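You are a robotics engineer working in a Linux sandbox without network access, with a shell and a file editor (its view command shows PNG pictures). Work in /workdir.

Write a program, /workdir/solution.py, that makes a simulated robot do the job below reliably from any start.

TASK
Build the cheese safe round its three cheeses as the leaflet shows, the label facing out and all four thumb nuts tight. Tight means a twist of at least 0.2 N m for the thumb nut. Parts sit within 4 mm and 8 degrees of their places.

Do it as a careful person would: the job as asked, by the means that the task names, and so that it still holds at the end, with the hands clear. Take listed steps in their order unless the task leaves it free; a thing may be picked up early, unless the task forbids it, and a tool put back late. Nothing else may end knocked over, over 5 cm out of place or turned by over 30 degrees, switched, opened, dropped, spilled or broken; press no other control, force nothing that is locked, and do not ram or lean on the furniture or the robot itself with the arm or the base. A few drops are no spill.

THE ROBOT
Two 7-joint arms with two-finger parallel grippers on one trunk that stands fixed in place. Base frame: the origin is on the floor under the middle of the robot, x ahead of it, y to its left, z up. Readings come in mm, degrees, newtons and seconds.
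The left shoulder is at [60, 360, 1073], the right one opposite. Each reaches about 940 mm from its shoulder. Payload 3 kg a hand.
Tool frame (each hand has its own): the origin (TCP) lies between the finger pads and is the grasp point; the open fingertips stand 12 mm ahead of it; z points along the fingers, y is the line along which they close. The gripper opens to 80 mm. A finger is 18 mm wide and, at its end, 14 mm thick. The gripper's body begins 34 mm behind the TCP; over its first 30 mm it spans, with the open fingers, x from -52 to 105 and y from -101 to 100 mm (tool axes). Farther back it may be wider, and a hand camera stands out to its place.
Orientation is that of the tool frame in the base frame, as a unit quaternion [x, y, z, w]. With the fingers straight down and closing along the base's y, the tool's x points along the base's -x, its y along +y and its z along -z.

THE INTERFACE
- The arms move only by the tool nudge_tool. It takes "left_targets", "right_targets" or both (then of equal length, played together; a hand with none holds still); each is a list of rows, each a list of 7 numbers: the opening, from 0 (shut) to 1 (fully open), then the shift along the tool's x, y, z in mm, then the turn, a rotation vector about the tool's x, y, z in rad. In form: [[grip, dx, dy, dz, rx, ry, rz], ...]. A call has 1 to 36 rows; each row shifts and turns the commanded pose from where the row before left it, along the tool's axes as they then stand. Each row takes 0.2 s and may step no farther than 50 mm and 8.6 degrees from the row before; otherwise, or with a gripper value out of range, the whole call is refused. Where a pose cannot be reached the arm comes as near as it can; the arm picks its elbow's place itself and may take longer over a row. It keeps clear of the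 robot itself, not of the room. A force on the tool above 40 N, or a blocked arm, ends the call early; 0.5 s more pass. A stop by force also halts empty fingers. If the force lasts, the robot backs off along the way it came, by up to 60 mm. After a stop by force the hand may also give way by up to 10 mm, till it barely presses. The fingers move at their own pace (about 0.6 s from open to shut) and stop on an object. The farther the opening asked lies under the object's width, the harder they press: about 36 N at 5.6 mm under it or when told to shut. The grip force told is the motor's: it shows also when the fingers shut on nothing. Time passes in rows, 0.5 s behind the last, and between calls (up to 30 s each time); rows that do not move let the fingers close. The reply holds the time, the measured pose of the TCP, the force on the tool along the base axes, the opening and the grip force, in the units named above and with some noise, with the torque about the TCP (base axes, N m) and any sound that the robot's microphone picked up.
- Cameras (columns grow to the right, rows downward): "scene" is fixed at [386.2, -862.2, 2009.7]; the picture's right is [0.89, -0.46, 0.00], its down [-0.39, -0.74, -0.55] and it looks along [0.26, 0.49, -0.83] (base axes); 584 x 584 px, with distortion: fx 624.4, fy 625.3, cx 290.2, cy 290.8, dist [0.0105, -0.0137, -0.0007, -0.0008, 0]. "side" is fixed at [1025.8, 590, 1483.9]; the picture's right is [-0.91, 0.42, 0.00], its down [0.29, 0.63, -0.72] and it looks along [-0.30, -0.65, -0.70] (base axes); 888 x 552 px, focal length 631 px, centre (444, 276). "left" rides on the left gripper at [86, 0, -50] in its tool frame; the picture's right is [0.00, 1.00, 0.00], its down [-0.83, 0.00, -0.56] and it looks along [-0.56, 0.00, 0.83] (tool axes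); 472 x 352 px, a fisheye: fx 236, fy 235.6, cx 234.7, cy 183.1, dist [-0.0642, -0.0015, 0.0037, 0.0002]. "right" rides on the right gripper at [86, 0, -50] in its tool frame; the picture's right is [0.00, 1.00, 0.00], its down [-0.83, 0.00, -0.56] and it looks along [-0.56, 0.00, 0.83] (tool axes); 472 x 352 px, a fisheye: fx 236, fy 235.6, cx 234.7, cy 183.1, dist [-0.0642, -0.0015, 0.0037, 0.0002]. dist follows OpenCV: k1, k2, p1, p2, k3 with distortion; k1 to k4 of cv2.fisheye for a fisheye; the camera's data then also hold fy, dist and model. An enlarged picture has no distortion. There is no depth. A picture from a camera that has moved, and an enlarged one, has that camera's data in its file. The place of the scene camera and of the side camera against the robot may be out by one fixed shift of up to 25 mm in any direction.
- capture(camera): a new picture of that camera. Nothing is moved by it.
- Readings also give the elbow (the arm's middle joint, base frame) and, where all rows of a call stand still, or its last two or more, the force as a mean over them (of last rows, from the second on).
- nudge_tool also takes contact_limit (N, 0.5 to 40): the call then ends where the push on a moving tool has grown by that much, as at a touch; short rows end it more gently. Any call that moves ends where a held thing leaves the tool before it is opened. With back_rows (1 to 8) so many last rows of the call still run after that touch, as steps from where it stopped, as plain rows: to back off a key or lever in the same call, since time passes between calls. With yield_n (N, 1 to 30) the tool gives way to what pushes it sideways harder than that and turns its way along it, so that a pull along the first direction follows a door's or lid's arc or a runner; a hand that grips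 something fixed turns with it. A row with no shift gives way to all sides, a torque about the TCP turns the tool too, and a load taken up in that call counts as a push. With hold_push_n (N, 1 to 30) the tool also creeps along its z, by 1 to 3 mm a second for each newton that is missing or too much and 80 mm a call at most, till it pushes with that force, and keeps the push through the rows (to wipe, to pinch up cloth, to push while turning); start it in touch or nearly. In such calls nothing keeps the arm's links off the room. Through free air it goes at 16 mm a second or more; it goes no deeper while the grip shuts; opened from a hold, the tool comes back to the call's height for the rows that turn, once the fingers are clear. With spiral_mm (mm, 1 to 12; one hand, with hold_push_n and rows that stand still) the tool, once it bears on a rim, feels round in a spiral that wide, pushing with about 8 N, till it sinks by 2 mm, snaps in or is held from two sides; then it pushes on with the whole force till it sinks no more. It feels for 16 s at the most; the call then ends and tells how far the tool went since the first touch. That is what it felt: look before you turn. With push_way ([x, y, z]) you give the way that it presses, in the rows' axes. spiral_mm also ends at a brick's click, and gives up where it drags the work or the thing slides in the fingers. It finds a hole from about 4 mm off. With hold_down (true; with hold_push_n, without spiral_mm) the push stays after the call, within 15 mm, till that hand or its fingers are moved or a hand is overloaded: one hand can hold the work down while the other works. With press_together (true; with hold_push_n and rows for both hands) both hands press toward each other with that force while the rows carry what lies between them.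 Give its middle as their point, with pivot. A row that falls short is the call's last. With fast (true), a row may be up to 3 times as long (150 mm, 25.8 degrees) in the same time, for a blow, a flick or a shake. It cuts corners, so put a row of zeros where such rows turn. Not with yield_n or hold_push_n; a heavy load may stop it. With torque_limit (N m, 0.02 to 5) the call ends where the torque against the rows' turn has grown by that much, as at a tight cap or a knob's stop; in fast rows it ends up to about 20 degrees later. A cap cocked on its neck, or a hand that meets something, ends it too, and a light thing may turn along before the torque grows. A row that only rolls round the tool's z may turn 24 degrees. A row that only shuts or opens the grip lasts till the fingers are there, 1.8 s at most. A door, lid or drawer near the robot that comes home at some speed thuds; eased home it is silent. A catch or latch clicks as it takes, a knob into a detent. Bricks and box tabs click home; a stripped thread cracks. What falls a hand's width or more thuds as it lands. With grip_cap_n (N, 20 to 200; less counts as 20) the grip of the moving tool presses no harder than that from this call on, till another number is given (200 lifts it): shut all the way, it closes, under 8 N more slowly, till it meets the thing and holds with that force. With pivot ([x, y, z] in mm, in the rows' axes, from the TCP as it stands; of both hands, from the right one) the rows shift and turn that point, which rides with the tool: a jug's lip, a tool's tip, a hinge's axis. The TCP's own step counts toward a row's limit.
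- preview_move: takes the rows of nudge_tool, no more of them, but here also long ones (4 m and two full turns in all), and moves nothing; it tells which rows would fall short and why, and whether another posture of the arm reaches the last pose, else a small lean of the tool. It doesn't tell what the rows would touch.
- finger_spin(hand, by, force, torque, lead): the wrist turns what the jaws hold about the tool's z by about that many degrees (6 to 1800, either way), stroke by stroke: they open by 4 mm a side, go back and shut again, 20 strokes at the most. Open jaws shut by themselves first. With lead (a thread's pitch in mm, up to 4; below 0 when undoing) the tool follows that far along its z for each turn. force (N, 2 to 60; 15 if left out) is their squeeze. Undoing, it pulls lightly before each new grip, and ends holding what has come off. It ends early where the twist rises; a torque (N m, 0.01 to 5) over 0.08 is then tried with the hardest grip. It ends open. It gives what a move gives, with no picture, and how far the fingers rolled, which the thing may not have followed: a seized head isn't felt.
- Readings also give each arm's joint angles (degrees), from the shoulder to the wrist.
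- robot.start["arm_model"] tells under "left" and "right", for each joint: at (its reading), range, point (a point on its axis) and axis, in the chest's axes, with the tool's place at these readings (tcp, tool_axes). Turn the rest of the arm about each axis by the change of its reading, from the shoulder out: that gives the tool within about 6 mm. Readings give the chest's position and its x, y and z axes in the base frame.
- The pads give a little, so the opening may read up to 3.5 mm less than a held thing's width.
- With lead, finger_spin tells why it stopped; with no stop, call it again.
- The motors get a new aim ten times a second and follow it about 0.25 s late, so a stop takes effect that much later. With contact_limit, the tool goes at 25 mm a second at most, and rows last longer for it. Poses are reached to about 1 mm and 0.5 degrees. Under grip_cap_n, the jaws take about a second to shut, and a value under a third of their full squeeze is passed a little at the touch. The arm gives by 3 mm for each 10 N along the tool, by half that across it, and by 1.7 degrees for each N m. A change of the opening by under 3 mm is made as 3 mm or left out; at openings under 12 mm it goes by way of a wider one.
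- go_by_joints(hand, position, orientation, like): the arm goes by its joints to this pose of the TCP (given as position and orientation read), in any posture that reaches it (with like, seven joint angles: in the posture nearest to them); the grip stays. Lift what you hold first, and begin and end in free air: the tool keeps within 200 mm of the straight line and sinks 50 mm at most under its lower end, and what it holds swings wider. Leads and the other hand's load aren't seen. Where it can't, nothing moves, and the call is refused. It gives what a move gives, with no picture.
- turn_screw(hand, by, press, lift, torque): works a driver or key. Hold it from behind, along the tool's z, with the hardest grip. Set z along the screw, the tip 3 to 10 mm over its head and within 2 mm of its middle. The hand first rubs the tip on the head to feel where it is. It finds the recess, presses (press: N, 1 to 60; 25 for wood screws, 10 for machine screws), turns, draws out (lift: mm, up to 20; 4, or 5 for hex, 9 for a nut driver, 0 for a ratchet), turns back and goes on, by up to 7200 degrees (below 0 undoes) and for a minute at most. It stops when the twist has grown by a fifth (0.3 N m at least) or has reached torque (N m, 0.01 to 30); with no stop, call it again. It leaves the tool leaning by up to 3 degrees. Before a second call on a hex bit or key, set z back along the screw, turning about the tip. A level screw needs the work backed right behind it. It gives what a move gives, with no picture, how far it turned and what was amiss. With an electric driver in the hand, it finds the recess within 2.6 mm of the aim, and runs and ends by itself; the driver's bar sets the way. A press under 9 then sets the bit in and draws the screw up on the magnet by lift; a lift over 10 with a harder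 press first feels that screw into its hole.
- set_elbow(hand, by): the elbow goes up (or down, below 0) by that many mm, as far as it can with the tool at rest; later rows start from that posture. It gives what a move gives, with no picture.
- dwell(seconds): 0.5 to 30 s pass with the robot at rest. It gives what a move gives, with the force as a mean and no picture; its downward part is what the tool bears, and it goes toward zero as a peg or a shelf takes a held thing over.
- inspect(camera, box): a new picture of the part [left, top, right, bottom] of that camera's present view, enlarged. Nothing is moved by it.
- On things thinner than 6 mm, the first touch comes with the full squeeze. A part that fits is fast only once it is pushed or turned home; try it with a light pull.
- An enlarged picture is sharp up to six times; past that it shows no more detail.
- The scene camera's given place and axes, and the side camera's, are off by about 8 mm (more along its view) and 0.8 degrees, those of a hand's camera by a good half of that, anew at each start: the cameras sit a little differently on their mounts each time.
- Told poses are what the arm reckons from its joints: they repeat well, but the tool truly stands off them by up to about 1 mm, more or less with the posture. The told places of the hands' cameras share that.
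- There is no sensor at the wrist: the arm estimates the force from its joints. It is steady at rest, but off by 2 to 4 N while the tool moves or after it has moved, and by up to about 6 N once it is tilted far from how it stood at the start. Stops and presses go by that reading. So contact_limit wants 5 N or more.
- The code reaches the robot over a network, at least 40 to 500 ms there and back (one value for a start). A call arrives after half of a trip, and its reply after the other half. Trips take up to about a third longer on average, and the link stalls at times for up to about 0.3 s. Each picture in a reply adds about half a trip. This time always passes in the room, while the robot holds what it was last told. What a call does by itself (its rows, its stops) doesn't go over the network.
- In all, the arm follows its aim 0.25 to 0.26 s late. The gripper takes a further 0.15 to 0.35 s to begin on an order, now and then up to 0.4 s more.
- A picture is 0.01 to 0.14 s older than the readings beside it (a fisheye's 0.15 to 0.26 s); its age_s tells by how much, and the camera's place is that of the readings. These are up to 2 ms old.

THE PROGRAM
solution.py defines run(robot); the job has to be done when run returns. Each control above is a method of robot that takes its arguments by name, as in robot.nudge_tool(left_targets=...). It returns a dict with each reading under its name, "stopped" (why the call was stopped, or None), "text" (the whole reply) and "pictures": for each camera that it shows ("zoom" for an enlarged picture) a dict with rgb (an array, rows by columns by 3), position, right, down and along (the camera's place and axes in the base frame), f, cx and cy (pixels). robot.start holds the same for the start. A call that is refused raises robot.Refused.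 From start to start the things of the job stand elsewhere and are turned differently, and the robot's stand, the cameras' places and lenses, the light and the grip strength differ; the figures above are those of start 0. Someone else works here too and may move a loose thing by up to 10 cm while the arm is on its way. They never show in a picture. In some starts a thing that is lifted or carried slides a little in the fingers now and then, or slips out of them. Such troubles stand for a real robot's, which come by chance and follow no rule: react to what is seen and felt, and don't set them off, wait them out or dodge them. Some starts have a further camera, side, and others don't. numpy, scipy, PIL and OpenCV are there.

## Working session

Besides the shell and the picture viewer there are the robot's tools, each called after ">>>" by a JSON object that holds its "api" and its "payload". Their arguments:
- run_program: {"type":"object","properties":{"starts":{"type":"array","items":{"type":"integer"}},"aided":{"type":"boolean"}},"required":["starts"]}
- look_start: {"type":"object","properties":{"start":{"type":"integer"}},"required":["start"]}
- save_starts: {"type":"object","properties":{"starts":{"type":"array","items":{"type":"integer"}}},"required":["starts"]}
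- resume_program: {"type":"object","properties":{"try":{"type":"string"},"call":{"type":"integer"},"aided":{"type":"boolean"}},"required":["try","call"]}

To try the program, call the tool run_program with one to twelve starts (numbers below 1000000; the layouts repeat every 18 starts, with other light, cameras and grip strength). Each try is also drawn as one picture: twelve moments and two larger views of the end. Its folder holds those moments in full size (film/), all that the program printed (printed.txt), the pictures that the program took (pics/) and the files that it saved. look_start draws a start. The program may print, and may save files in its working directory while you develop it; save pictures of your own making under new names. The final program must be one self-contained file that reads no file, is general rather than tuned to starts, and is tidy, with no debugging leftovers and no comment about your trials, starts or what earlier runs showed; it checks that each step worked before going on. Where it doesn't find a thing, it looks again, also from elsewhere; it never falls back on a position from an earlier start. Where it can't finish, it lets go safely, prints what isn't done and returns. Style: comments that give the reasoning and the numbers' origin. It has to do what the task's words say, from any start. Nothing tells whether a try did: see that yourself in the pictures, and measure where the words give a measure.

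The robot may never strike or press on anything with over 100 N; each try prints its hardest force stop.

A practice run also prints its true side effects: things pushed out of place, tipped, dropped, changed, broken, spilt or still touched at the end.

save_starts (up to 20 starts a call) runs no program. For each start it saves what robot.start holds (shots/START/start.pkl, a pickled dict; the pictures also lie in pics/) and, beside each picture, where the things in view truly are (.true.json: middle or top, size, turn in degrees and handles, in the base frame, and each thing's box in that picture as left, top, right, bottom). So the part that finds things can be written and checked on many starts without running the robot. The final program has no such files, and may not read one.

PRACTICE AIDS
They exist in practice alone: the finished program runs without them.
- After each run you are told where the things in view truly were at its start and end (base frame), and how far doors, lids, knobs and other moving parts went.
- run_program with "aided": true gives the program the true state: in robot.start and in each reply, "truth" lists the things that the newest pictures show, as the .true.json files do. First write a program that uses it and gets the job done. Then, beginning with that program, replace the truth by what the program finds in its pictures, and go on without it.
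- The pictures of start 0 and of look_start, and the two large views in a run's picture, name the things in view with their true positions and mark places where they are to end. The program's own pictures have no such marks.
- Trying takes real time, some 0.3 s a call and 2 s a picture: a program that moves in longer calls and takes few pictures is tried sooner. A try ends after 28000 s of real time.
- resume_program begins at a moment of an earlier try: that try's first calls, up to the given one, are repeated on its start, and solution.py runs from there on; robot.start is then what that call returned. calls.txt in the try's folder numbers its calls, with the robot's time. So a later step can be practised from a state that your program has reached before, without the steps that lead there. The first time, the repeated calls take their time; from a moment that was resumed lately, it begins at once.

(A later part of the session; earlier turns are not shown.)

```bash
cd /workdir/dev; sed -n 270,605p builder.py
```

```text
        # The short panels, half hidden, stand in the stand's two inner slots; each is looked at again before use.
        first, last = self.all_of(*PANELS)
        last.pose = nearest_turn(last.pose, yaw_of(first.pose), 180)
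        self.parts += [Part("short panel", between(first.pose, last.pose, share)) for share in (1 / 3, 2 / 3)]
        for cheese in self.all_of(*CHEESES):
            cheese.pose = nearest_turn(placed(*cheese.place, yaw_of(self.all_of("slate")[0].pose)), -90, 180)
        self.parts += [Part("stand", panel.pose @ shift(z=-STAND_FLOOR)) for panel in self.all_of(*PANELS)]

    # -- step 1: the base, where the right arm reaches all four rods

    def park_roof(self):
        """The base has to pass where the roof lies. The roof waits at the table's
        right end, crosswise, with its middle 60 mm inside the edge."""
        arm = self.right
        roof = self.fetch("roof", roof_grips())
        self.lift(arm, 15)
        cloud = self.cloud()
        spots = [placed(x, TABLE_AREA[0][1] + 60, TABLE, yaw) for x in range(680, 780, 30) for yaw in (0, 180)]
        self.put_down(arm, max(spots, key=lambda spot: clearance(self.tool_for(arm, spot), 16, cloud, roof)
                               - abs(arm.twist(self.tool_for(arm, spot))) / 5))

    def slide_base(self, grip, goal_cost):
        """With the fingers shut on the base or its rack."""
        arm, base = self.right, self.base
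        moves = slide_route(arm, base, grip, self.cloud([base, *self.built()]), 0, np.arange(-45, 46, 5), goal_cost)
        if moves is None:
            raise Failure("there is no way to slide the base to where the arm can work on it")
        hold = inverse(arm.aim) @ base.pose
        try:
            self.move({arm: [move @ arm.aim for move in moves[::-2][::-1]]}, step=30, settle=1)
        finally:
            base.pose = arm.pose @ hold
            base.pose = placed(*base.place[:2], TABLE, yaw_of(base.pose))
            self.follow(base)

    def rack_seat(self, grip, spare):
        """The rack's seat, turned either way, at which the arm can keep this grip; None if there is none."""
        seats = placed(0, 0, FLOOR, 0), placed(0, 0, FLOOR, 180)
        return next((seat for seat in seats if self.right.reaches(self.base.pose @ seat @ grip.pose, spare)), None)

    def fetch_base(self):
        arm, base = self.right, self.base
        for _ in range(6):
            if any(self.rack_seat(grip, 20) is not None for grip in rack_grips()):
                return
            grip = self.take(arm, base, rim_grips())
            if grip:
                self.leave(arm)
                self.slide_base(grip, reach_goal(arm, rack_grips()))
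                self.let_go(arm)
                self.check_base(arm)
            else:
                self.drag(base, reach_goal(arm, rim_grips()))
        raise Failure("the base doesn't come along")

    # -- setting parts in

    def loose(self, kind):
        return [part for part in self.all_of(kind) if part.seat is None]

    def on_base(self, part):
        return (np.abs(apply(inverse(self.base.pose), self.pose_of(part)[:3, 3])[:2]) < self.base.shape.high[:2]).all()

    def check_base(self, arm):
        """See where the base is now; under the roof it is hidden, and the roof tells instead."""
        self.base.pose = placed(*self.base.place[:2], TABLE, yaw_of(self.base.pose))
        self.follow(self.base)
        board = next((part for part in self.built() if part.kind == "roof"), self.base)
        if not (self.look(arm, board) or self.look(arm, board, reach=18)):
            self.lost.append(board)
            raise Mishap("the base isn't where it was")
        self.follow(board)

    def plan_drag(self, part, goal_cost):
        """The arm, grip and moves that bring a flat part nearest to its goal. Loose nuts don't count, as they
        can be moved, nor does what it already lies on."""
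        level, half = part.footprint()
        cloud = self.cloud([part, *self.loose("nut")])
        cloud = cloud[(np.abs(apply(inverse(level), cloud))[:, :2] > half + 8).any(1)]
        overhang, turns = (75, np.arange(-180, 181, 10)) if part.kind in PANELS else (0, np.arange(-30, 31, 10))
        best, least = None, np.inf
        for grips, arm in product(pressing_grips(part), self.arms):
            grip = self.best_grip(arm, part, handy(arm, part, grips))
            moves = grip and slide_route(arm, part, grip, cloud, overhang, turns, goal_cost)
            if moves and len(moves) > 1:
                end = moves[-1] @ part.pose
                cost = goal_cost(partial(apply, end), yaw_of(end)) + 10 * (len(moves) + grip.drawback)
                if cost < least:
                    best, least = (arm, grip, moves), cost
        if best is None:
            raise Failure(f"the {part.kind} can be neither taken nor slid where it is")
        return best

    def drag(self, part, goal_cost):
        """The pads grip wood better than the table does, so a flat part follows fingertips that press on it."""
        arm, grip, moves = self.plan_drag(part, goal_cost)
        swept = np.vstack([apply(move @ part.pose, part.shape.skin) for move in moves])
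        for nut in self.loose("nut"):
            for mover in self.right, self.left:
                if room_map(swept, ROOM)(nut.place) < 30 and self.take(mover, nut, nut_grips()):
                    self.lift(mover, 15)
                    self.put_down(mover, self.free_spot(mover, swept))
                    break
        tool = part.pose @ grip.pose
        self.take_posture(arm)
        self.travel(arm, arm.within_reach(raised(tool, 20)), grip.opening)
        self.lost.append(part)
        if not self.feel(arm, raised(tool, 3)):
            self.feel(arm, raised(tool, -14), step=1.0)
        hold = inverse(arm.pose) @ part.pose
        self.play({arm: arm.rows([move @ arm.aim for move in moves], 15, 5)},
                  hold_push_n=15, push_way=(-arm.aim[2, :3]).tolist())
        part.pose = arm.pose @ hold
        self.play({arm: arm.rows([arm.within_reach(raised(arm.aim, 40))], 20)})
        self.get_clear()
        self.find_lost()

    def way_to_take(self, kind, grips):
        """An arm, a loose part and its grips, or None. What has toppled comes first, as it may be in the way."""
        def makeshifts(parts):
            for part in parts:
                yield min(((arm, part, handy(arm, part, makeshift_grips(part))) for arm in self.arms),
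                          key=lambda choice: self.rate_grips(*choice)[0])

        parts = sorted(self.loose(kind), key=lambda part: np.linalg.norm(part.place - self.base.place))
        standing = [part for part in parts if not part.has_fallen]
        choices = chain(makeshifts(part for part in parts if part.has_fallen),
                        product((self.right, self.left), standing, [grips]), makeshifts(standing))
        return next((choice for choice in choices if self.best_grip(*choice)), None)

    def fetch(self, kind, grips):
        """Get a part of this kind into the right hand, and clear of what bore it. The left hand
        passes on, over the table, what lies too far; what has toppled is stood up first."""
        for _ in range(8):
            for arm in self.arms:
                if arm.held and (arm is self.left or arm.held.kind != kind or isinstance(arm.grip, Makeshift)):
                    self.put_down(arm, self.free_spot(arm))
            if self.right.held:
                return self.right.held
            choice = self.way_to_take(kind, grips)
            if choice:
                arm, part, _ = choice
                self.take_posture(arm)
                if self.take(*choice):
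                    if self.on_base(part):
                        self.withdraw(arm)
                    self.lift(arm, 24 if kind == "post" else 15)    # over the nuts, and the slate
            elif flat := [part for part in self.loose(kind) if kind in ("roof", "rack") or part.shape is TOPPLED["post"]]:
                self.drag(flat[0], reach_goal(self.right, grips, self.cloud(flat)))
            else:
                raise Failure(f"no {kind} can be taken where it is")
        raise Failure(f"no {kind} came to hand")

    def bring_over(self, seat, height, see_hold=True, see_base=True):
        """Hold the part `height` mm over its seat, by pictures of how it sits in the fingers and of the base."""
        arm = self.right
        for _ in range(3):
            before = self.tool_for(arm, self.base.pose @ seat, height)
            self.travel(arm, before)
            if see_hold:
                self.check_hold(arm)
            if see_base:
                self.check_base(arm)
            distance, angle = gap(before, self.tool_for(arm, self.base.pose @ seat, height))
            if distance < 3 and angle < 2:
                return

    def lower(self, goal):
        """Slide the held part down its guides. A stop may be no more than a rub, so it gets three tries."""
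        arm = self.right
        for _ in range(3):
            if self.feel(arm, goal) < 2.5:
                return
            self.lift(arm, 3)
        raise Mishap(f"the {arm.held.kind} sticks on its way down")

    def ease_in(self, target, above, below, may_swing):
        """Lower the held part from `above` to `below` mm over the target. Where it lands on a rim
        instead, the hand feels that or the part swings in the fingers: try again a little to the side.
        Returns the target as it was met."""
        arm = self.right
        for sidestep in SIDESTEPS:
            aim = target @ shift(*sidestep)
            self.move({arm: [self.tool_for(arm, aim, above)]}, settle=1)
            touched, hold = self.feel(arm, self.tool_for(arm, aim, below), 6.0, 1.5) > 4, arm.held.pose
            swung = may_swing and not touched and self.check_hold(arm, SWUNG) > 1.5
            arm.held.pose = hold
            if not touched and not swung:
                return aim
            self.lift(arm, above - below + 8 if may_swing else 3)
            if may_swing:
                self.check_hold(arm)
        raise Mishap(f"the {arm.held.kind} doesn't go in")

    def see_seated(self, part, seat, viewpoint):
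        """See that the part has stayed in its seat; from a second side, if in doubt.
        Along the line of sight a picture is good to about 1.5 mm."""
        arm = self.right
        for pose in (viewpoint, raised(viewpoint, 110) @ turn("z", 50 * np.sign(arm.twist(viewpoint)))):
            if gap(arm.aim, pose)[0] > 1:
                self.travel(arm, arm.within_reach(pose))
            part.pose = self.base.pose @ seat
            seen = self.look(arm, part, sigma=STANDING_ROUND if part.shape.is_round else SEATED)
            distance, angle = gap(part.pose, self.base.pose @ seat)
            if seen and distance < 3.5 and angle < 5:
                return
            if part.kind != "roof":     # which hides the base
                self.check_base(arm)
        raise Mishap(f"the {part.kind} doesn't sit right")

    def release(self, seat):
        arm, part = self.right, self.right.held
        self.let_go(arm)
        self.see_seated(part, seat, arm.aim)
        part.seat = seat

    # -- step 2: the rack

    def fit_rack(self):
        arm, rack = self.right, self.all_of("rack")[0]
        if arm.held and self.rack_seat(arm.grip, 8) is None:
            self.put_down(arm, rack.home)       # the base has been moved
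        if not arm.held:
            self.fetch_base()
            rack.pose = nearest_turn(rack.pose, yaw_of(self.base.pose), 180)
        grips = [grip for grip in rack_grips() if self.rack_seat(grip, 15) is not None]
        for grip in grips:
            grip.drawback = abs(yaw_of(self.rack_seat(grip, 15))) / 10     # it is turned round only if need be
        self.fetch("rack", grips)
        seat = self.rack_seat(arm.grip, 8)
        self.bring_over(seat, ROD_TOP)
        self.move({arm: [self.tool_for(arm, self.base.pose @ seat, 19)]}, step=25, settle=1)
        self.check_hold(arm)
        self.check_base(arm)
        self.ease_in(self.base.pose @ seat, 9, -1, may_swing=True)
        self.release(seat)

    def slide_to_work(self):
        arm, rack = self.right, self.all_of("rack")[0]

        def spare_reach(carried):
            return np.min([arm.spare_reach(carried((*rod, ROD_TOP + POST_HEIGHT))) for rod in RODS], 0)

        def goal_cost(carried, yaws):
            spare = spare_reach(carried)
            return np.where(spare > 25, 4 * np.abs(wrap(yaws + 90)) + 3 * np.maximum(80 - spare, 0), np.inf)

        grip = self.take(arm, rack, rack_grips())
        if not grip:
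            self.drag(self.base, reach_goal(arm, rack_grips()))
            raise Mishap("the rack's bar was out of reach")
        self.leave(arm)
        self.follow(rack)
        self.slide_base(Grip(rack.seat @ grip.pose, grip.width, grip.depth), goal_cost)
        self.let_go(arm)
        self.lift(arm, 100)
        self.check_base(arm)
        if spare_reach(partial(apply, self.base.pose)) < 15:
            raise Mishap("the base hasn't come along")

    # -- step 3: the cheeses

    def set_cheese(self, kind):
        """Each keeps the turn that it had on the slate, as far as the rods leave the hand room for that."""
        arm = self.right
        self.fetch(kind, cheese_grips(kind))
        cloud = self.cloud()

        def cost(seat):
            tool = self.tool_for(arm, self.base.pose @ seat)
            cramped = clearance(tool, arm.grip.opening, cloud) < 1.5 or not arm.reaches(tool)
            return abs(yaw_of(seat)) + 1000 * cramped

        seat = min((placed(CHEESES[kind], 0, FLOOR + SLAT_TOP, yaw) for yaw in range(-180, 180, 15)), key=cost)
        self.bring_over(seat, 20)
        self.move({arm: [self.tool_for(arm, self.base.pose @ seat, 5)]})
        self.feel(arm, self.tool_for(arm, self.base.pose @ seat, -0.5), 6.0, 1.5)
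        self.release(seat)

    def check_cheeses(self):
        """Look at those that have been set; one that has been pushed loses its seat and is set again."""
        arm = self.right
        for cheese in self.all_of(*CHEESES):
            if cheese.seat is not None:
                seat, cheese.seat = cheese.seat, None
                self.see_seated(cheese, seat, self.lookout(arm, self.base.pose @ tool_pose(seat[0, 3], 0, 110, 0)))
                cheese.seat = seat
            elif cheese.home is not None:
                self.set_cheese(cheese.kind)

    # -- step 4: the posts

    def set_post(self, rod):
        arm, seat, mouth = self.right, placed(*rod, FLOOR, POST_YAWS[rod]), ROD_TOP - FLOOR
        self.fetch("post", [grip for grip in post_grips() if abs(arm.twist(self.base.pose @ seat @ grip.pose)) < 135])
        self.travel(arm, self.against_table(arm, self.tool_for(arm, self.base.pose @ seat, mouth + 28)))
        self.check_hold(arm)
        self.bring_over(seat, mouth + 14, see_hold=False)
        target = self.ease_in(self.base.pose @ seat, mouth + 3, mouth - 6, may_swing=False)
        self.lower(self.tool_for(arm, target, 12))
        self.stir_in(self.base.pose @ seat)
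        self.release(seat)

    def stir_in(self, target):
        """The socket has less play than the rod, so the post often lands on its rim, 6 mm high. Lightly
        pressed, and swung round its top by a degree, its foot goes round the rod until it drops in."""
        arm = self.right
        for press in (0.6, 1.0, 0.3, 1.4, 0.6, 1.0):
            if self.feel(arm, self.tool_for(arm, target, -1.5), 6.0, 1.5) < 4:
                return
            pressed = self.tool_for(arm, target, self.pose_of(arm.held)[2, 3] - target[2, 3] - press)
            swings = [turn("z", way) @ turn("y", 1.0) @ turn("z", -way) for way in range(0, 540, 45)]
            self.move({arm: [pressed @ swing for swing in swings] + [pressed]})
        raise Mishap("the post doesn't go into its socket")

    # -- steps 5 and 6: the panels

    def hand_over_pose(self, yaw):
        """The left hand's, with the panel turned like this and low over the barest place that both arms reach."""
        left, panel, cloud = self.left, self.left.held, self.cloud()
        room = room_map(cloud, ROOM)
        tools = [self.tool_for(left, placed(*spot, TABLE + 10, yaw)) for spot in lattice((680, -160), (780, -40), 20)]
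        tools.sort(key=lambda tool: -room(apply(tool @ panel.pose, panel.shape.skin)).min())
        for height, tool in product(range(0, 200, 5), tools):
            tool = raised(tool, height)
            if (left.reaches(tool, 25) and not left.misses_at(tool) and clearance(tool, left.grip.opening, cloud, panel) > 8
                    and clearance(tool @ shift(z=-left.grip.hover), left.grip.opening, cloud) > 12):
                return tool
        raise Failure("there is no room to hand the panel over")

    def hand_over(self, panel):
        """The left hand holds the panel out, far end to the right, just over the table;
        the right one looks at its face and at its end, and takes it by the top rail."""
        left, right = self.left, self.right
        end = -np.sign(left.grip.pose[0, 3])
        grip = rail_grip(panel, end)
```

```bash
cd /workdir/dev; cat bench.py
```

```text
# ----------------------------------------------------------------------------
# The bench: what stands where, and moving among it
# ----------------------------------------------------------------------------

class Failure(Exception):
    """The job cannot go on."""


def freedom(part):
    if part.hand:
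        return SUNK if part.kind == "nut" else GRIPPED_ROUND if part.shape.is_round else GRIPPED
    return STANDING_ROUND if part.shape.is_round and not part.has_fallen else STANDING


# Stances (x, y, z, yaw) of the left and right hand for a look round the table.
# They are high above everything, and far enough apart in yaw to tell a shift
# of the camera on its hand from a shift of what it sees.
LOOK_ROUND = [((590, 250, 1080, 180), (610, -260, 1080, 180)),
              ((660, -20, 1020, 180), (740, -330, 1010, 110)),
              ((720, 90, 1010, 90), (680, -480, 1010, 180)),
              ((720, 330, 1010, 110), (760, -330, 1010, 270))]

# Joint angles at the arms' rest, from the arm model. With the elbow upright, fingers that point forwards and down
# come in line with the forearm, where the wrist flips and runs into its ends; these keep them 15 degrees off it.
UPRIGHT = [-15, 12, 0, 113, 0, 55, -15]
ELBOW_RIGHT = [80, 47, -90, 107, 50, 79, -45]
ELBOW_LEFT = [-81, 35, 83, 108, -37, 72, 13]


class Grip:
    """A way to hold a part: the tool's pose in the part's frame, the part's width there, and how far the
    fingertips go down beside it. The hand looks from `hover` mm back; the open fingers have `margin` to each side."""

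    def __init__(self, pose, width, depth, hover=45.0, drawback=0.0, settled=None, shut=0.0, margin=6.5):
        self.pose, self.width, self.depth, self.hover, self.drawback = pose, width, depth, hover, drawback
        self.opening, self.shut = width + 2 * margin, shut
        self.settled = pose if settled is None else settled     # once the pads have lined the part up


class Bench(Rig):
    def __init__(self, robot):
        super().__init__(robot)
        self.parts = []
        self.lost = []          # those of them that have to be searched for

    def all_of(self, *kinds):
        return [part for part in self.parts if part.kind in kinds]

    @property
    def base(self):
        return self.all_of("base")[0]

    def built(self):
        return [part for part in self.parts if part.seat is not None]

    def pose_of(self, part):
        return getattr(self, part.hand).pose @ part.pose if part.hand else part.pose

    def in_room(self, arm=None):
        """The parts that stand free, and the one that this arm holds."""
        return [part for part in self.parts if part.hand in (None, arm and arm.name)]

    def cloud(self, without=()):
        """Points on all that stands free; the one on the floor is there for an empty table."""
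        return np.vstack([np.zeros(3)] + [apply(p.pose, p.shape.skin) for p in self.in_room() if p not in without])

    def follow(self, leader):
        """The base and what is built on it go together: where one of them is tells where all are."""
        pose = self.base.pose if leader.seat is None else leader.pose @ inverse(leader.seat)
        self.base.pose = placed(*pose[:3, 3], yaw_of(pose))
        for part in self.built():
            part.pose = self.base.pose @ part.seat

    def look(self, arm, part, reach=6.0, sigma=None):
        """Enlarge a part and fit its pose. Returns whether it is there; if not, its pose stays as it was."""
        view, before = self.enlarged(arm, apply(part.pose, part.shape.skin), reach + 4), part.pose
        if tilt_of(before) < 1:
            part.pose = placed(*part.place, yaw_of(before))
        if view and fit([view], {part: freedom(part) if sigma is None else sigma}, self.in_room(arm), reach)[part] > 0.45:
            return True
        part.pose = before
        return False

    # -- moving

    def way(self, arm, goal, cloud):
        """Straight there if that is clear, but a load only for a short way. Else a load
        is kept low, and an empty hand goes up, across and down, no higher than need be."""
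        def clear(poses):
            return all(clearance(pose, arm.span, cloud, arm.held) > 12
                       and table_clearance(pose, arm.span, arm.held) > 4 for pose in poses)

        distance, angle = gap(arm.pose, goal)
        short = not arm.held or np.linalg.norm(goal[:2, 3] - arm.pose[:2, 3]) < 60
        if distance < 15 and angle < 10 or short and clear(arm.route([goal], 12, 8)):
            return [goal]
        if arm.held:
            return [arm.within_reach(pose) for pose in arm.route(carry_route(arm, goal, cloud), 29, 8)[1:-1]] + [goal]
        for height in max(arm.aim[2, 3], goal[2, 3]) + np.arange(0, 330, 15):
            up, down = arm.climb(arm.aim, height), arm.climb(goal, height)[::-1]
            if height > 1130 or clear(arm.route([up[-1], down[0]], 12, 8)[len(arm.route([up[-1]], 12, 8)) - 1:]):
                break
        return up[1:] + down

    def travel(self, arm, goal, opening=None, make_room=True):
        """Go there past whatever stands between, while the other arm gets out of the way."""
        if opening is not None:
            arm.opening = opening
        arm.bound_for = goal
        goals, other = {arm: goal}, self.left if arm is self.right else self.right
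        if make_room and not other.held and gap(other.pose, other.rest)[0] > 20:
            goals[other] = other.rest
        cloud = self.cloud()
        self.move({mover: self.checked_way(mover, aim, cloud) for mover, aim in goals.items()}, settle=1)

    def checked_way(self, arm, goal, cloud):
        """With a tilted hand, a way can run the wrist into its ends. Then the arm changes over by its joints,
        so high that its load may sink by 50 mm and still clear the rods."""
        poses = self.way(arm, goal, cloud)
        if max(arm.aim[2, 2], goal[2, 2]) < -np.cos(np.radians(15)) or self.can_follow(arm, poses):
            return poses
        for height in (1110, 1030):
            if self.can_follow(arm, arm.climb(arm.aim, height)):
                self.move({arm: arm.climb(arm.aim, height)})
                self.go_by_joints(arm, arm.climb(goal, 1110)[-1], UPRIGHT)
                break
        return self.way(arm, goal, cloud)

    def feel(self, arm, goal, limit=7.0, step=5.0):
        """Go slowly to the goal and stop at a touch. Returns how far before the goal that came, 0 if none did.
        The stop comes 0.25 s late, which adds about 4 N for each mm of a step: short steps where a touch is likely."""
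        stopped = self.play({arm: arm.rows([goal], step) + arm.still(1)}, contact_limit=limit)
        if stopped and "as much as was asked" not in stopped:
            raise Mishap(stopped)
        return gap(arm.pose, goal)[0] if stopped else 0.0

    def take_posture(self, arm, posture=UPRIGHT, slack=45):
        """Passing near the upright, the upper arm winds up bit by bit, which swings the elbow to one side."""
        has_flipped = arm.joints[5] < 0
        if (abs(arm.joints[2] - posture[2]) > slack or has_flipped) and not arm.held:
            self.travel(arm, arm.rest, make_room=False)
            self.go_by_joints(arm, arm.within_reach(raised(arm.rest, 40)), posture)

    def set_opening(self, arm, opening):
        arm.opening = opening
        self.play({arm: arm.still(1)})

    # -- taking and leaving

    def rate_grips(self, arm, part, grips):
        """The cost of the best grip, and that grip or None. It has most room for the
        fingers and least turn of the wrist, and hasn't gone wrong before."""
        cloud, best, least = self.cloud([part]), None, np.inf
        for grip in grips:
            tool = part.pose @ grip.pose
            if grip.drawback < least and arm.reaches(tool) and table_clearance(tool, grip.opening) > 1:
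                way_in = [tool @ shift(z=-back) for back in np.linspace(grip.hover, 0, 3)]
                room = min(clearance(pose, grip.opening, cloud) for pose in way_in)
                cost = grip.drawback + 40 / max(room, 0.1) + abs(arm.twist(tool)) / 90 + 3 * arm.misses_at(way_in[0]) ** 2
                if room > 1.5 and cost < least:
                    best, least = grip, cost
        return least, best

    def best_grip(self, arm, part, grips):
        return self.rate_grips(arm, part, grips)[1]

    def approach(self, arm, part, grips):
        """Look at the part from just before it, again if it isn't quite where it was; then
        bring the open fingers round it. Returns the grip, or None if this arm has none."""
        for _ in range(5):
            grip, before = self.best_grip(arm, part, grips), part.pose
            if grip is None:
                return None
            self.travel(arm, part.pose @ grip.pose @ shift(z=-grip.hover), grip.opening)
            # A toppled panel shows only its edge from here; the search has seen it better.
            if not (part.kind in PANELS and part.has_fallen or self.look(arm, part)):
                self.lost.append(part)
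                raise Mishap(f"the {part.kind} isn't where it was")
            if gap(before, part.pose)[0] < 8 and self.best_grip(arm, part, [grip]):
                self.reach_round(arm, part, grip)
                return grip
        raise Mishap(f"the {part.kind} can't be made out from close by")

    def reach_round(self, arm, part, grip):
        goal = part.pose @ grip.pose
        self.move({arm: [goal @ shift(z=-grip.depth - 5)]})
        if self.feel(arm, goal) > 2.5:
            self.move({arm: [goal @ shift(z=-grip.hover)]})
            raise Mishap(f"the fingers met something on their way round the {part.kind}")

    def close_on(self, arm, part, grip):
        """Shut the fingers and check by their opening that the part is between them."""
        self.set_opening(arm, grip.shut)
        if not arm.pinches(grip):
            width = arm.width
            self.set_opening(arm, grip.opening)
            self.move({arm: [arm.pose @ shift(z=-grip.hover)]})
            raise Mishap(f"the fingers stopped at {width:.0f} mm, not on the {part.kind}")
        # The pads line the part up across them; along them it stays where it was.
        off = to_step(inverse(arm.pose) @ part.pose @ grip.pose) * (1, 0, 1, 0, 1, 0)
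        part.pose, part.hand = from_step(off) @ inverse(grip.settled), arm.name
        arm.held, arm.grip = part, grip

    def take(self, arm, part, grips):
        """Returns the grip, or None if this arm has none."""
        if part.home is None:
            part.home = part.pose
        try:
            grip = self.approach(arm, part, grips)
            if grip:
                self.close_on(arm, part, grip)
        except Mishap:
            if part.has_fallen:     # it may lie otherwise than it seemed to
                self.lost.append(part)
            raise
        return grip

    def leave(self, arm):
        """From now on the held part counts as standing where it is."""
        part, arm.held = arm.held, None
        part.pose, part.hand = arm.pose @ part.pose, None

    def let_go(self, arm):
        if arm.held:
            self.leave(arm)
        self.set_opening(arm, arm.grip.opening)
        self.move({arm: [arm.within_reach(arm.aim @ shift(z=-arm.grip.hover))]}, settle=1)

    def lift(self, arm, height):
        self.move({arm: [arm.within_reach(raised(arm.aim, height))]}, step=20)

    def tool_for(self, arm, pose, height=0.0):
        """Where the tool has to be for the held part to be this high over a pose."""
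        return raised(pose, height) @ inverse(arm.held.pose)

    def put_down(self, arm, pose):
        """Set the held part down and see where it has come to rest."""
        part = arm.held
        self.travel(arm, self.tool_for(arm, pose, 20))
        with suppress(Mishap):      # if it can't be made out in the fingers, it goes all the way by feel
            self.check_hold(arm)
            self.move({arm: [self.tool_for(arm, pose, 5)]})
        self.feel(arm, self.tool_for(arm, pose, -0.7), step=2.0)
        self.let_go(arm)
        part.pose = part.home = pose
        if tilt_of(pose) > 1 or part.shape is not SHAPES[part.kind] or not self.look(arm, part):
            self.lost.append(part)
            self.find_lost()

    def view_of_held(self, arm):
        return self.enlarged(arm, apply(self.pose_of(arm.held), arm.held.shape.skin), 16)

    def check_hold(self, arm, sigma=None):
        """See how the part sits in the fingers now. Returns by how many degrees it has swung."""
        part, before = arm.held, arm.held.pose
        if fit_held(self.view_of_held(arm), part, freedom(part) if sigma is None else sigma, self.in_room(arm)) < 0.45:
            part.pose = before
            raise Mishap(f"the {part.kind} doesn't sit in the fingers as it did")
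        return gap(before, part.pose)[1]

    def against_table(self, arm, tool):
        """A pose near this one, and on the way to it, with bare table under the held part and behind
        its foot: wood doesn't show against wood. The lines of sight lean by 27 degrees."""
        room, offsets = room_map(self.cloud(), TABLE_AREA), lattice((-200, -200, 0), (260, 400, 0), 20)
        backdrop, places = apply(tool, lattice((-140, -30, 0), (0, 30, 0), 20)), tool[:3, 3] + offsets
        cost = (1.5 * np.linalg.norm(offsets, axis=1) + 0.5 * np.linalg.norm((places - arm.pose[:3, 3])[:, :2], axis=1)
                + 4 * (110 - room(places)).clip(0))
        return next((frame(offset) @ tool for offset in offsets[np.argsort(cost)]
                     if room(backdrop + offset).min() > 18 and arm.is_at_ease(frame(offset) @ tool)), tool)

    def best_lie(self, arm):
        """How the held part can be set down with the fingers closing level and the hand off the table: as nearly
        upright as can be. A round part rolls to rest from any lean; a tall one has to settle upright, or else lie."""
        part = arm.held
        steady = np.degrees(np.arctan2(0.7 * part.shape.high[1], part.shape.middle[2]))
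        attitudes = [tool_pose(0, 0, 0, 0, tilt) @ frame(axes=part.pose[:3, :3]) for tilt in sorted(range(-77, 78), key=abs)]
        for attitude in sorted(attitudes, key=lambda attitude: tilt_of(attitude) // 2.5):
            lean = tilt_of(attitude)
            lie = part.shape.resting(attitude if lean > 2.5 else np.eye(4))
            if ((part.shape.is_round or lean < max(steady, 2.5) or abs(lean - 90) < 2.5)
                    and table_clearance(self.tool_for(arm, shift(800, 0, TABLE) @ lie), arm.grip.opening) > 1):
                return lie
        raise Failure(f"the {part.kind} can't be set down as it is held")

    def free_spots(self, arm, keep_clear):
        """Poses for the held part, on the table or the slate, that the right arm reaches too; the roomiest
        first. A part that is going to lie is stood up best from there if its top points to the right."""
        def awkwardness(pose):
            tool = self.tool_for(arm, pose)
            return abs(arm.twist(tool)) + 10 * arm.want_of_bend(tool) + 300 * pose[1, 2] * (tilt_of(pose) > 45)

        part, lie, cloud = arm.held, self.best_lie(arm), self.cloud()
        things, slate = np.vstack([cloud, keep_clear]), self.all_of("slate")[0]
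        on_table = lattice((600, -300, TABLE), (800, 100, TABLE), 10)
        on_slate = apply(slate.pose, lattice((-90, 0, SLATE_TOP), (90, 0, SLATE_TOP), 10))
        room = np.r_[room_map(things, ROOM)(on_table).clip(0, 90),
                     room_map(things[things[:, 2] > TABLE + SLATE_TOP + 2], ROOM)(on_slate).clip(0, 75) - 25]
        spots = np.vstack([on_table, on_slate])
        merit = np.minimum(room, spots[:, 0] - 570) - np.linalg.norm(spots - self.pose_of(part)[:3, 3], axis=1) / 30
        for spot in spots[np.argsort(-merit)]:
            if min(each.spare_reach(spot + 15 * UP) for each in (arm, self.right)) > 15:
                for pose in sorted((placed(*spot, yaw) @ lie for yaw in range(0, 360, 30)), key=awkwardness):
                    tool = self.tool_for(arm, pose, 9)
                    if (arm.reaches(tool, 12) and arm.reaches(tool @ shift(z=-arm.grip.hover)) and arm.want_of_bend(tool) < 20
                            and not arm.misses_at(tool) and clearance(tool, arm.grip.opening, cloud, part) > 8):
                        yield pose

    def free_spot(self, arm, keep_clear=np.zeros((0, 3))):
        spots = list(islice(self.free_spots(arm, keep_clear), 12))
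        if not spots:
            raise Failure(f"there is no room to put the {arm.held.kind} down")
        return next((spot for spot in spots if self.can_follow(arm, [self.tool_for(arm, spot)])), spots[0])

    # -- things that are not where they were

    def lookout(self, arm, pose):
        """A place to look from, as far over this pose as need be; an empty hand opens wide, so that it hides least."""
        if not arm.held:
            arm.opening = 80.0
        cloud = self.cloud()
        for height in range(60 if arm.held else 0, 300, 20):
            stand = arm.within_reach(raised(pose, height), 20)
            if clearance(stand, arm.span, cloud, arm.held) > 15:
                break
        return stand

    def views_round(self, part, close):
        """Three pictures by the nearer arm: enlarged ones from close by, yet over all loose parts, or wide ones."""
        place = part.middle
        arm = min(self.arms, key=lambda arm: np.linalg.norm(place - arm.shoulder))
        self.take_posture(arm)
        height, views = max(place[2], TABLE + 25) + 130 if close else 1010, []
        for twist in np.array([100, 0, -100]) * (1 if arm.twist(arm.aim) > 0 else -1):
            self.travel(arm, self.lookout(arm, tool_pose(*place[:2], height, arm.easy_yaw(place) + twist) @ shift(50)))
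            views.append(self.enlarged(arm, apply(part.pose, part.shape.skin), 25) if close else self.picture(arm))
        return [view for view in views if view]

    def look_from(self, stances):
        cloud = self.cloud()
        self.move({arm: self.way(arm, self.lookout(arm, tool_pose(*stance)), cloud)
                   for arm, stance in zip(self.arms, stances)}, settle=2)
        return [self.picture(arm) for arm in self.arms]

    def search(self, part):
        """Look round the part's last place, then over the whole table, and check each likely place from close by."""
        gone = [self.base, *self.built()] if part is self.base or part.seat is not None else []
        others = [other for other in self.in_room() if other not in gone + self.lost]
        for attempt in range(4):
            if attempt % 2:
                stances = np.add(LOOK_ROUND, np.array([-4, 20, 0, 10]) * (attempt - 1))
                views, area = [view for pair in stances for view in self.look_from(pair)], TABLE_AREA
            else:
                views, area = self.views_round(part, close=False), (part.middle[:2] - 170, part.middle[:2] + 170)
            best, most = None, 0.5
            for guess in islice(likely_places(part, views, area, others), 3):
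                close = self.views_round(guess, close=True)
                found, support = make_out(guess, close, others)
                if support > most:
                    best, most = (found.shape, oriented(found, part.pose, close)), support
                if support > 0.62:      # chance alone gives up to 0.5
                    break
            if best:
                part.shape, part.pose = best
                return self.follow(part)
        raise Failure(f"the {part.kind} is not to be found")

    def find_lost(self):
        while self.lost:
            self.search(self.lost[0])
            self.lost = [part for part in self.lost if part is not self.lost[0]]

    def withdraw(self, arm):
        """Rise gently until the hand and its load are clear of everything."""
        def room(pose):
            return min(clearance(pose, arm.span, cloud, arm.held), table_clearance(pose, arm.span, arm.held) + 5)

        cloud = self.cloud(self.lost)
        height = next((height for height in range(0, 200, 5) if room(raised(arm.aim, height)) >= 12), 200)
        for _ in range(3):
            if height >= 3:
                height = self.feel(arm, arm.within_reach(raised(arm.aim, height)), limit=12.0)

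    def get_clear(self):
        """After a mishap: open the empty hands, note what has left the fingers, and rise off the work."""
        self.play({arm: arm.still(2) for arm in self.arms})
        for arm in self.arms:
            if arm.held and not arm.pinches(arm.grip):
                self.lost.append(arm.held)
                self.let_go(arm)
            elif not arm.held and arm.squeeze > 2:
                self.let_go(arm)
            self.withdraw(arm)

    def stand_down(self):
        """Put back whatever is still held, by feel, and take the hands away."""
        with suppress(Mishap, self.robot.Refused):
            self.get_clear()
        for arm in self.arms:
            with suppress(Mishap, Failure, self.robot.Refused):
                if arm.held:
                    spot = arm.held.home
                    tool = self.tool_for(arm, spot)
                    if not arm.reaches(tool) or table_clearance(tool, arm.grip.opening) < 1:
                        spot = self.free_spot(arm)
                    self.travel(arm, self.tool_for(arm, spot, 35), make_room=False)
                    self.feel(arm, self.tool_for(arm, spot, -10), step=2.0)
                    self.let_go(arm)
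                self.travel(arm, arm.rest, make_room=False)
```

```bash
cd /workdir/dev; cat arms.py routes.py
```

```text
# ----------------------------------------------------------------------------
# The arms
# ----------------------------------------------------------------------------

class Mishap(Exception):
    """Something did not go as planned; the step looks again and starts over."""


def tool_pose(x, y, z, yaw, tilt=0.0, lean=0.0):
    """Fingers down with the camera's side heading to `yaw`, then tilted about
    the tool's y and leaned about its x. These six numbers are a 'stance'."""
    return placed(x, y, z, yaw) @ turn("x", 180) @ turn("y", tilt) @ turn("x", lean)


class Arm:
    def __init__(self, name, start):
        self.name, self.side = name, 1 if name == "left" else -1
        self.shoulder = np.array([60.0, 360.0 * self.side, 1073.0])
        # Out of the other arm's way, and 600 mm from the shoulder: at about 520 the upper arm stands upright,
        # where the first and third joints lose their hold on each other.
        self.rest = tool_pose(640, 470, 1020, 180) if name == "left" else tool_pose(630, -540, 1020, 180)
        self.held = self.grip = None
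        self.bound_for, self.misses = self.rest, []     # its latest goal, and those after which something went wrong
        self.opening = 80.0         # as asked; `width` is as measured
        self.read(start)
        self.camera = Camera(name, start["pictures"][name], self.pose)

    def read(self, reply, rows=None):
        """`aim` is the commanded pose, from which the next rows count. The tool sticks and slips
        about it by 0.4 mm at random, so after rows that ran through, a reading corrects it only in part."""
        axes = Rotation.from_quat(reply[self.name + "_orientation"]).as_matrix()
        self.pose = frame(reply[self.name + "_position"], axes)
        self.width = reply[self.name + "_gripper_width"]
        self.squeeze = reply[self.name + "_grip_force"]
        self.force = np.array(reply[self.name + "_contact_force"])
        self.moment = np.array(reply[self.name + "_moment"])
        self.joints = reply[self.name + "_joint angles"]
        if rows is None:
            self.aim = self.pose
        else:
            for row in rows:
                self.aim = self.aim @ from_step(np.array(row[1:]))
            self.aim = between(self.aim, self.pose, 0.6 if np.abs(self.force).max() < 4 else 0.0)

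    @property
    def span(self):
        """How far apart the fingers are, or are about to be."""
        return self.grip.width if self.held else self.opening

    def pinches(self, grip):
        """Is something of the grip's width between the fingers? The pads give by up to 3.5 mm."""
        return grip.width - 4.5 < self.width < grip.width + 2.5 and self.squeeze > 2

    def easy_yaw(self, place):
        """The middle of the 310 degrees that the wrist can turn through there."""
        x, y = np.moveaxis(np.asarray(place)[..., :2] - self.shoulder[:2], -1, 0)
        return 180 + np.degrees(np.arctan2(y, x)) - 45 * self.side

    def twist(self, pose):
        return wrap(yaw_of(pose) - self.easy_yaw(pose[:3, 3]))

    def stance(self, pose):
        _, pitch, roll = Rotation.from_matrix(pose[:3, :3]).as_euler("ZYX", degrees=True)
        return np.r_[pose[:3, 3], self.easy_yaw(pose[:3, 3]) + self.twist(pose), -pitch, wrap(roll - 180)]

    def spare_reach(self, places, fingers=-UP):
        """From the arm model: the wrist's middle lies 207 mm behind the TCP and
        88 mm aside, and stays within 719 mm of the shoulder."""
        wrist = places - 207 * fingers - self.shoulder
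        return 719 - np.hypot((wrist * fingers).sum(-1), np.linalg.norm(np.cross(wrist, fingers), axis=-1) - 88)

    def reaches(self, pose, spare=8.0):
        return self.spare_reach(pose[:3, 3], pose[:3, 2]) >= spare and abs(self.twist(pose)) < 145

    def bend(self, places, fingers):
        """By how many degrees the fingers stay steeper than the forearm, with the elbow upright; a turn to the side
        counts for a third. In line with the forearm, the wrist flips over. From the arm model: the upper arm is
        327 long, the forearm 393, and its axis dips 12 degrees more than its chord."""
        outward = (places - self.shoulder) * (1, 1, 0)
        outward /= np.linalg.norm(outward, axis=-1, keepdims=True)
        ahead, aside = (fingers * outward).sum(-1), np.cross(fingers, outward)[..., 2]
        span = np.clip(719 - self.spare_reach(places, fingers), 300, 719)
        drop = self.shoulder[2] - places[..., 2] + 207 * fingers[..., 2] + 88 * ahead
        dip = np.arcsin(drop / span) + np.arccos((span ** 2 + 393 ** 2 - 327 ** 2) / (2 * 393 * span)) + np.radians(12)
        return np.degrees(-ahead * np.sin(dip) - fingers[..., 2] * np.cos(dip) + np.abs(aside) / 3)

    def want_of_bend(self, pose):
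        return max(25 - self.bend(pose[:3, 3], pose[:3, 2]), 0)

    def misses_at(self, pose):
        return sum(distance < 25 and angle < 20 for distance, angle in (gap(pose, miss) for miss in self.misses))

    def is_at_ease(self, pose):
        """Neither nearly stretched nor near the upright."""
        return self.reaches(pose, 15) and np.linalg.norm((pose[:3, 3] - self.shoulder)[:2]) > 575

    def within_reach(self, pose, spare=4.0):
        """The pose, drawn level towards the shoulder as far as need be."""
        inward = (self.shoulder - pose[:3, 3]) * (1, 1, 0)
        poses = (frame(share * inward) @ pose for share in np.arange(0, 0.6, 0.004))
        return next((p for p in poses if self.spare_reach(p[:3, 3], p[:3, 2]) >= spare), pose)

    def climb(self, pose, height):
        """Poses from this one up to a height, straight up as far as the arm is long enough."""
        rise = max(height - pose[2, 3], 0)
        return [pose] + [self.within_reach(shift(z=z) @ pose) for z in np.linspace(0, rise, int(rise / 44 + 1.99))[1:]]

    def route(self, poses, step, degrees):
        """Poses from here through the given ones, no more than a step apart."""
        route, stance = [self.aim], self.stance(self.aim)
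        for pose in poses:
            way = self.stance(pose) - stance
            count = int(np.ceil(max(np.linalg.norm(way[:3]) / step, np.linalg.norm(way[3:]) / degrees, 1e-6)))
            route += [tool_pose(*(stance + way * (i + 1) / count)) for i in range(count)]
            stance = stance + way
        return route

    def rows(self, poses, step, degrees=8.0):
        return self.rows_along(self.route(poses, step, degrees))

    def rows_along(self, route):
        return [[self.opening / 80, *map(float, to_step(inverse(a) @ b))] for a, b in zip(route, route[1:])]

    def still(self, count):
        return [[self.opening / 80] + [0.0] * 6] * count

    def roll(self, degrees, step=23.9):
        """Rows that only roll about the fingers, clockwise from above; they may be 24 degrees long."""
        count = max(1, int(np.ceil(abs(degrees) / step)))
        return [[self.opening / 80] + [0.0] * 5 + [float(np.radians(degrees / count))]] * count


class Rig:
    """Moves and pictures; keeps the arms' readings up to date."""

    def __init__(self, robot):
        self.robot = robot
        self.left, self.right = self.arms = Arm("left", robot.start), Arm("right", robot.start)

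    def play(self, rows, **options):
        """Play {arm: rows} together. Returns why they were stopped, if they were."""
        count = max(map(len, rows.values()))
        for first in range(0, count, 36):
            now = {arm: (own + arm.still(count - len(own)))[first:first + 36] for arm, own in rows.items()}
            reply = self.robot.nudge_tool(**{arm.name + "_targets": own for arm, own in now.items()}, **options)
            stopped = reply["stopped"] or next((key for key in reply if "out of reach" in key), None)
            for arm, own in now.items():
                arm.read(reply, None if stopped else own)
            if stopped:
                return stopped
        return None

    def move(self, routes, step=45.0, settle=0):
        """Move {arm: poses} through free air, a load at 150 mm/s at most; `settle` still rows let the arms come to rest."""
        stopped = self.play({arm: arm.rows(poses, min(step, 30) if arm.held else step) + arm.still(settle)
                             for arm, poses in routes.items()})
        if stopped:
            raise Mishap(stopped)
        for arm, poses in routes.items():
            if arm.held and not arm.pinches(arm.grip):
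                raise Mishap(f"the {arm.held.kind} has left the fingers")
            distance, angle = gap(arm.pose, poses[-1])
            if distance > 6 or angle > 3:
                raise Mishap(f"the {arm.name} arm ended {distance:.0f} mm and {angle:.0f} degrees off its aim")

    def can_follow(self, arm, poses):
        route = arm.route(poses, 45, 8)
        route = [route[i] for i in np.linspace(0, len(route) - 1, min(len(route), 36)).astype(int)]
        reply = self.robot.preview_move(**{arm.name + "_targets": arm.rows_along(route)})
        return arm.name + " hand would fall short" not in reply

    def go_by_joints(self, arm, goal, posture):
        try:
            arm.read(self.robot.go_by_joints(hand=arm.name, position=goal[:3, 3].tolist(), like=posture,
                                             orientation=Rotation.from_matrix(goal[:3, :3]).as_quat().tolist()))
        except self.robot.Refused:
            print(f"The {arm.name} arm keeps its posture.")

    def picture(self, arm):
        picture = self.robot.capture(camera=arm.name)["pictures"][arm.name]
        return View(picture, arm.camera, arm.width)

    def enlarged(self, arm, points, margin=6.0):
        """An enlarged picture round these points and `margin` mm more, or None if they are out of view."""
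        lens = arm.camera.lens
        seen = apply(inverse(arm.pose @ arm.camera.mount), points)
        seen = seen[seen[:, 2] > np.cos(np.radians(52)) * np.linalg.norm(seen, axis=1)]
        if not len(seen):
            return None
        pixels = to_pixels(lens, seen)
        border = margin * lens["f"] / np.linalg.norm(seen, axis=1)[:, None]
        low, high = (pixels - border).min(0), (pixels + border).max(0)
        # Six times is the most that shows more detail: a box of 472 / 6 pixels.
        half = np.maximum((high - low) / 2, 39)
        size = np.array([472, 352])
        box = np.r_[np.maximum((low + high) / 2 - half, 0), np.minimum((low + high) / 2 + half, size)]
        if (box[2:] - box[:2]).min() < 20:
            return None
        picture = self.robot.inspect(camera=arm.name, box=[int(b) for b in box])["pictures"]["zoom"]
        return View(picture, arm.camera, arm.width)


# ----------------------------------------------------------------------------
# Routes for sliding and for carrying
# ----------------------------------------------------------------------------

ROOM = ((200, -1100), (1300, 900))      # more than the hands can reach


def hand_and_load(opening, held=None):
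    return np.vstack([hand_skin(opening)] + ([apply(held.pose, held.shape.skin)] if held else []))


def clearance(tool, opening, cloud, held=None):
    """How near the hand, and what it holds, come to the cloud's points (up to 25 mm)."""
    least = nearest_box(apply(inverse(tool), cloud), hand_boxes(opening), 25.0)
    if held:
        least = nearest_box(apply(inverse(tool @ held.pose), cloud), held.shape.bulk, least)
    return least


def table_clearance(tool, opening, held=None):
    return nearest_box(apply(tool, hand_and_load(opening, held)), TABLE_BLOCK, 25.0)


def room_map(things, area):
    """A function that tells how far points are, seen from above, from the things and from the area's border."""
    low, high = np.array(area)
    free = np.pad(np.ones((high - low) // 2, np.uint8), 1)

    def cells(points):
        index = ((points[..., :2] - low) / 2 + 1).astype(int).clip(0, np.array(free.shape) - 1)
        return index[..., 0], index[..., 1]

    free[cells(things)] = 0
    distances = 2 * cv2.distanceTransform(free, cv2.DIST_L2, 5)
    return lambda points: distances[cells(points)]


def ticks_through(place, low, high):
    """Lattice lines 10 mm apart, in x and in y, that cover an area and cross at the place; and its index among them."""
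    before = np.maximum(np.ceil((place[:2] - low) / 10), 0).astype(int)
    return [np.arange(p - 10 * n, max(p, end) + 10, 10) for p, n, end in zip(place, before, high)], tuple(before)


def cheapest_route(where, toll, first, goal_cost):
    """Search a lattice of three dimensions, in which a step costs its length by `where` times
    the toll. Returns `where` along the way from the node `first` to the best goal, or None."""
    number = np.arange(toll.size).reshape(toll.shape)
    nodes, links = np.argwhere(np.isfinite(toll)), []
    for move in lattice((-1, -1, -1), (1, 1, 1), 1)[:13].astype(int):   # the other 13 are their opposites
        inner = nodes[((nodes + move >= 0) & (nodes + move < toll.shape)).all(1)]
        a, b = tuple(inner.T), tuple((inner + move).T)
        cost = np.linalg.norm(where[a] - where[b], axis=1) * (toll[a] + toll[b]) / 2
        links.append(np.column_stack([number[a], number[b], cost])[np.isfinite(cost)])
    links = np.vstack(links)
    graph = coo_matrix((links[:, 2], links[:, :2].T.astype(int)), shape=(toll.size,) * 2)
    cost, before = dijkstra(graph, directed=False, indices=number[first], return_predecessors=True)
    cost += goal_cost.ravel()
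    route = [cost.argmin()]
    while before[route[-1]] >= 0:
        route.append(before[route[-1]])
    return where.reshape(toll.size, -1)[route[::-1]] if np.isfinite(cost.min()) else None


def slide_route(arm, part, grip, cloud, overhang, turns, goal_cost):
    """Slide a flat part with the hand at this grip. Returns its moves, each counted from where it is now, on the
    cheapest way to a good goal; or None. goal_cost takes a function that carries a point of the part to all poses
    of the lattice, and their yaws. It may jut out over the table's front edge. A degree of turn counts as 2 mm."""
    (start, half), tool = part.footprint(), part.pose @ grip.pose
    (xs, ys), first = ticks_through(part.middle, np.add(TABLE_AREA[0], 40), TABLE_AREA[1])
    x, y, yaws = np.meshgrid(xs, ys, yaw_of(start) + turns, indexing="ij")
    cos, sin = np.cos(np.radians(yaws)), np.sin(np.radians(yaws))

    def carried(point):
        u, v, w = apply(inverse(start) @ part.pose, point)
        return np.stack([x + cos * u - sin * v, y + sin * u + cos * v, np.full(x.shape, TABLE + w)], -1)

    def room_for(points, pose, above, area):
        room = room_map(cloud[cloud[:, 2] > above], area)
        return np.min([room(carried(point)) for point in apply(pose, points)], 0)

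    outline = np.vstack([along_edges(rectangle(*half, 0), 12)[0], lattice((*-half, 0), (*half, 0), 300)])
    own_room = room_for(outline, inverse(part.pose) @ start, 0, np.subtract(TABLE_AREA, [(overhang, 0), (0, 0)]))
    # It may have come to rest against something, so for its first 30 mm it may brush along that.
    leaving = np.hypot(x - start[0, 3], y - start[1, 3]) + 2 * np.abs(turns) < 31
    span = grip.opening / 2 + 14
    fingers = lattice((-9, -span, 0), (9, span, 0), 200)
    body = np.vstack([lattice((-35, -104, -34), (35, 104, -34), 35), lattice((-52, 0, -40), (110, 0, -40), 27),
                      lattice((0, -104, -150), (0, 104, -150), 35)])
    room = np.min([np.where(leaving, own_room.clip(3.1), own_room),
                   room_for(fingers, grip.pose, tool[2, 3] - 15, TABLE_AREA),
                   room_for(body, grip.pose, apply(tool, body)[:, 2].min() - 6, ROOM) - 14], 0)
    places = carried(grip.pose[:3, 3])
    pointing = carried(apply(grip.pose, UP)) - places
    twist = arm.easy_yaw(tool[:3, 3]) + arm.twist(tool) + turns - arm.easy_yaw(places)
    possible = (room > 3) & (arm.spare_reach(places, pointing) > 6) & (arm.bend(places, pointing) > 0) & (np.abs(twist) < 145)
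    toll = np.where(possible, 1 + 150 / room.clip(3) ** 2, np.inf)
    first += (np.abs(turns).argmin(),)
    toll[first] = 1
    route = cheapest_route(np.stack([x, y, 2 * yaws], -1), toll, first,
                           np.where(room > 6, goal_cost(carried, yaws), np.inf))
    return None if route is None else [placed(*node[:2], TABLE, node[2] / 2) @ inverse(start) for node in route]


def least_heights(body, xs, ys, stages, cloud):
    """How high the TCP has to be at each place and in each stage of its turn for the body's
    points to pass 4 mm over the table, and 8 mm over or 15 mm beside all that stands on it."""
    low = np.array([xs[0], ys[0]]) - 350
    grid = np.stack(np.meshgrid(np.arange(low[0], xs[-1] + 350, 5), np.arange(low[1], ys[-1] + 350, 5),
                                indexing="ij"), -1)
    skyline = (TABLE + 4) * ((grid > TABLE_BLOCK[0, 0, :2]) & (grid < TABLE_BLOCK[0, 1, :2])).all(-1)
    cells = np.rint((cloud[:, :2] - low) / 5).astype(int).clip(0, np.array(skyline.shape) - 1)
    np.maximum.at(skyline, tuple(cells.T), cloud[:, 2] + 8)
    skyline = cv2.dilate(skyline, cv2.getStructuringElement(cv2.MORPH_ELLIPSE, (7, 7)))
    width = skyline.shape[1]
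    nodes = (70 + 2 * np.arange(len(xs)))[:, None, None] * width + (70 + 2 * np.arange(len(ys)))[:, None]
    heights = []
    for angles in stages:
        points = apply(tool_pose(0, 0, 0, *angles), body)
        points = points[np.argsort(points[:, 2])]
        offsets, lowest = np.unique(np.rint(points[:, :2] / 5).astype(int) @ (width, 1), return_index=True)
        heights.append((skyline.ravel()[nodes + offsets] - points[lowest, 2]).max(-1))
    return np.stack(heights, -1)


def carry_route(arm, goal, cloud):
    """Poses that keep the load low, over bare table and away from its edge, so that a slip does least harm."""
    part, start, end = arm.held, arm.stance(arm.aim), arm.stance(goal)
    stages = np.linspace(start[3:], end[3:], int(np.linalg.norm(end[3:] - start[3:]) / 7.9) + 2)
    (xs, ys), first = ticks_through(start, np.minimum(start, end)[:2] - 120, np.maximum(start, end)[:2] + 120)
    floor = min(start[2], end[2])
    x, y, stage = np.meshgrid(xs, ys, np.arange(len(stages)), indexing="ij")
    z = np.maximum(least_heights(hand_and_load(arm.span, part), xs, ys, stages, cloud), floor)
    places, tools = np.stack([x, y, z], -1), [tool_pose(0, 0, 0, *angles) for angles in stages]
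    load = places + [apply(tool @ part.pose, part.shape.middle) for tool in tools]
    spare = np.stack([arm.spare_reach(places[:, :, i], tool[:3, 2]) for i, tool in enumerate(tools)], -1)
    # A falling part can hit what is within its own size. It rolls by 100 mm or so: from 110 to 190 mm
    # inside the edge, it stays both on the table and within reach.
    size = np.linalg.norm(part.shape.high)
    toll = (1 + (z - floor) / 20 + 3 * (1 - room_map(cloud, ROOM)(load) / size).clip(0)
            + (np.abs(load[..., 0] - TABLE_AREA[0][0] - 150) - 40).clip(0) / 20
            + 30 * ((spare < 8) | (np.abs(stages[:, 0] - arm.easy_yaw(places)) > 150)))
    goal_cost = np.full(toll.shape, np.inf)
    goal_cost[np.abs(xs - end[0]).argmin(), np.abs(ys - end[1]).argmin(), -1] = 0
    route = cheapest_route(np.concatenate([places, 8.0 * stage[..., None]], -1), toll, (*first, 0), goal_cost)
    route[-1, :2] = end[:2]
    # It rises early: dropped right beside an obstacle, a tall part would topple onto it.
    way = np.r_[0, np.linalg.norm(np.diff(route[:, :2], axis=0), axis=1).cumsum()]
    ahead = way - way[:, None]
    route[:, 2] = np.where((ahead > -21) & (ahead < 21 + 0.6 * part.shape.high[2]), route[:, 2], 0).max(1)
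    route[[0, -1], 2] = np.maximum(route[[0, -1], 2], (start[2], end[2]))
    return [tool_pose(*node[:3], *stages[round(node[3] / 8)]) for node in [*route[:-1:2], route[-1]]] + [goal]
```

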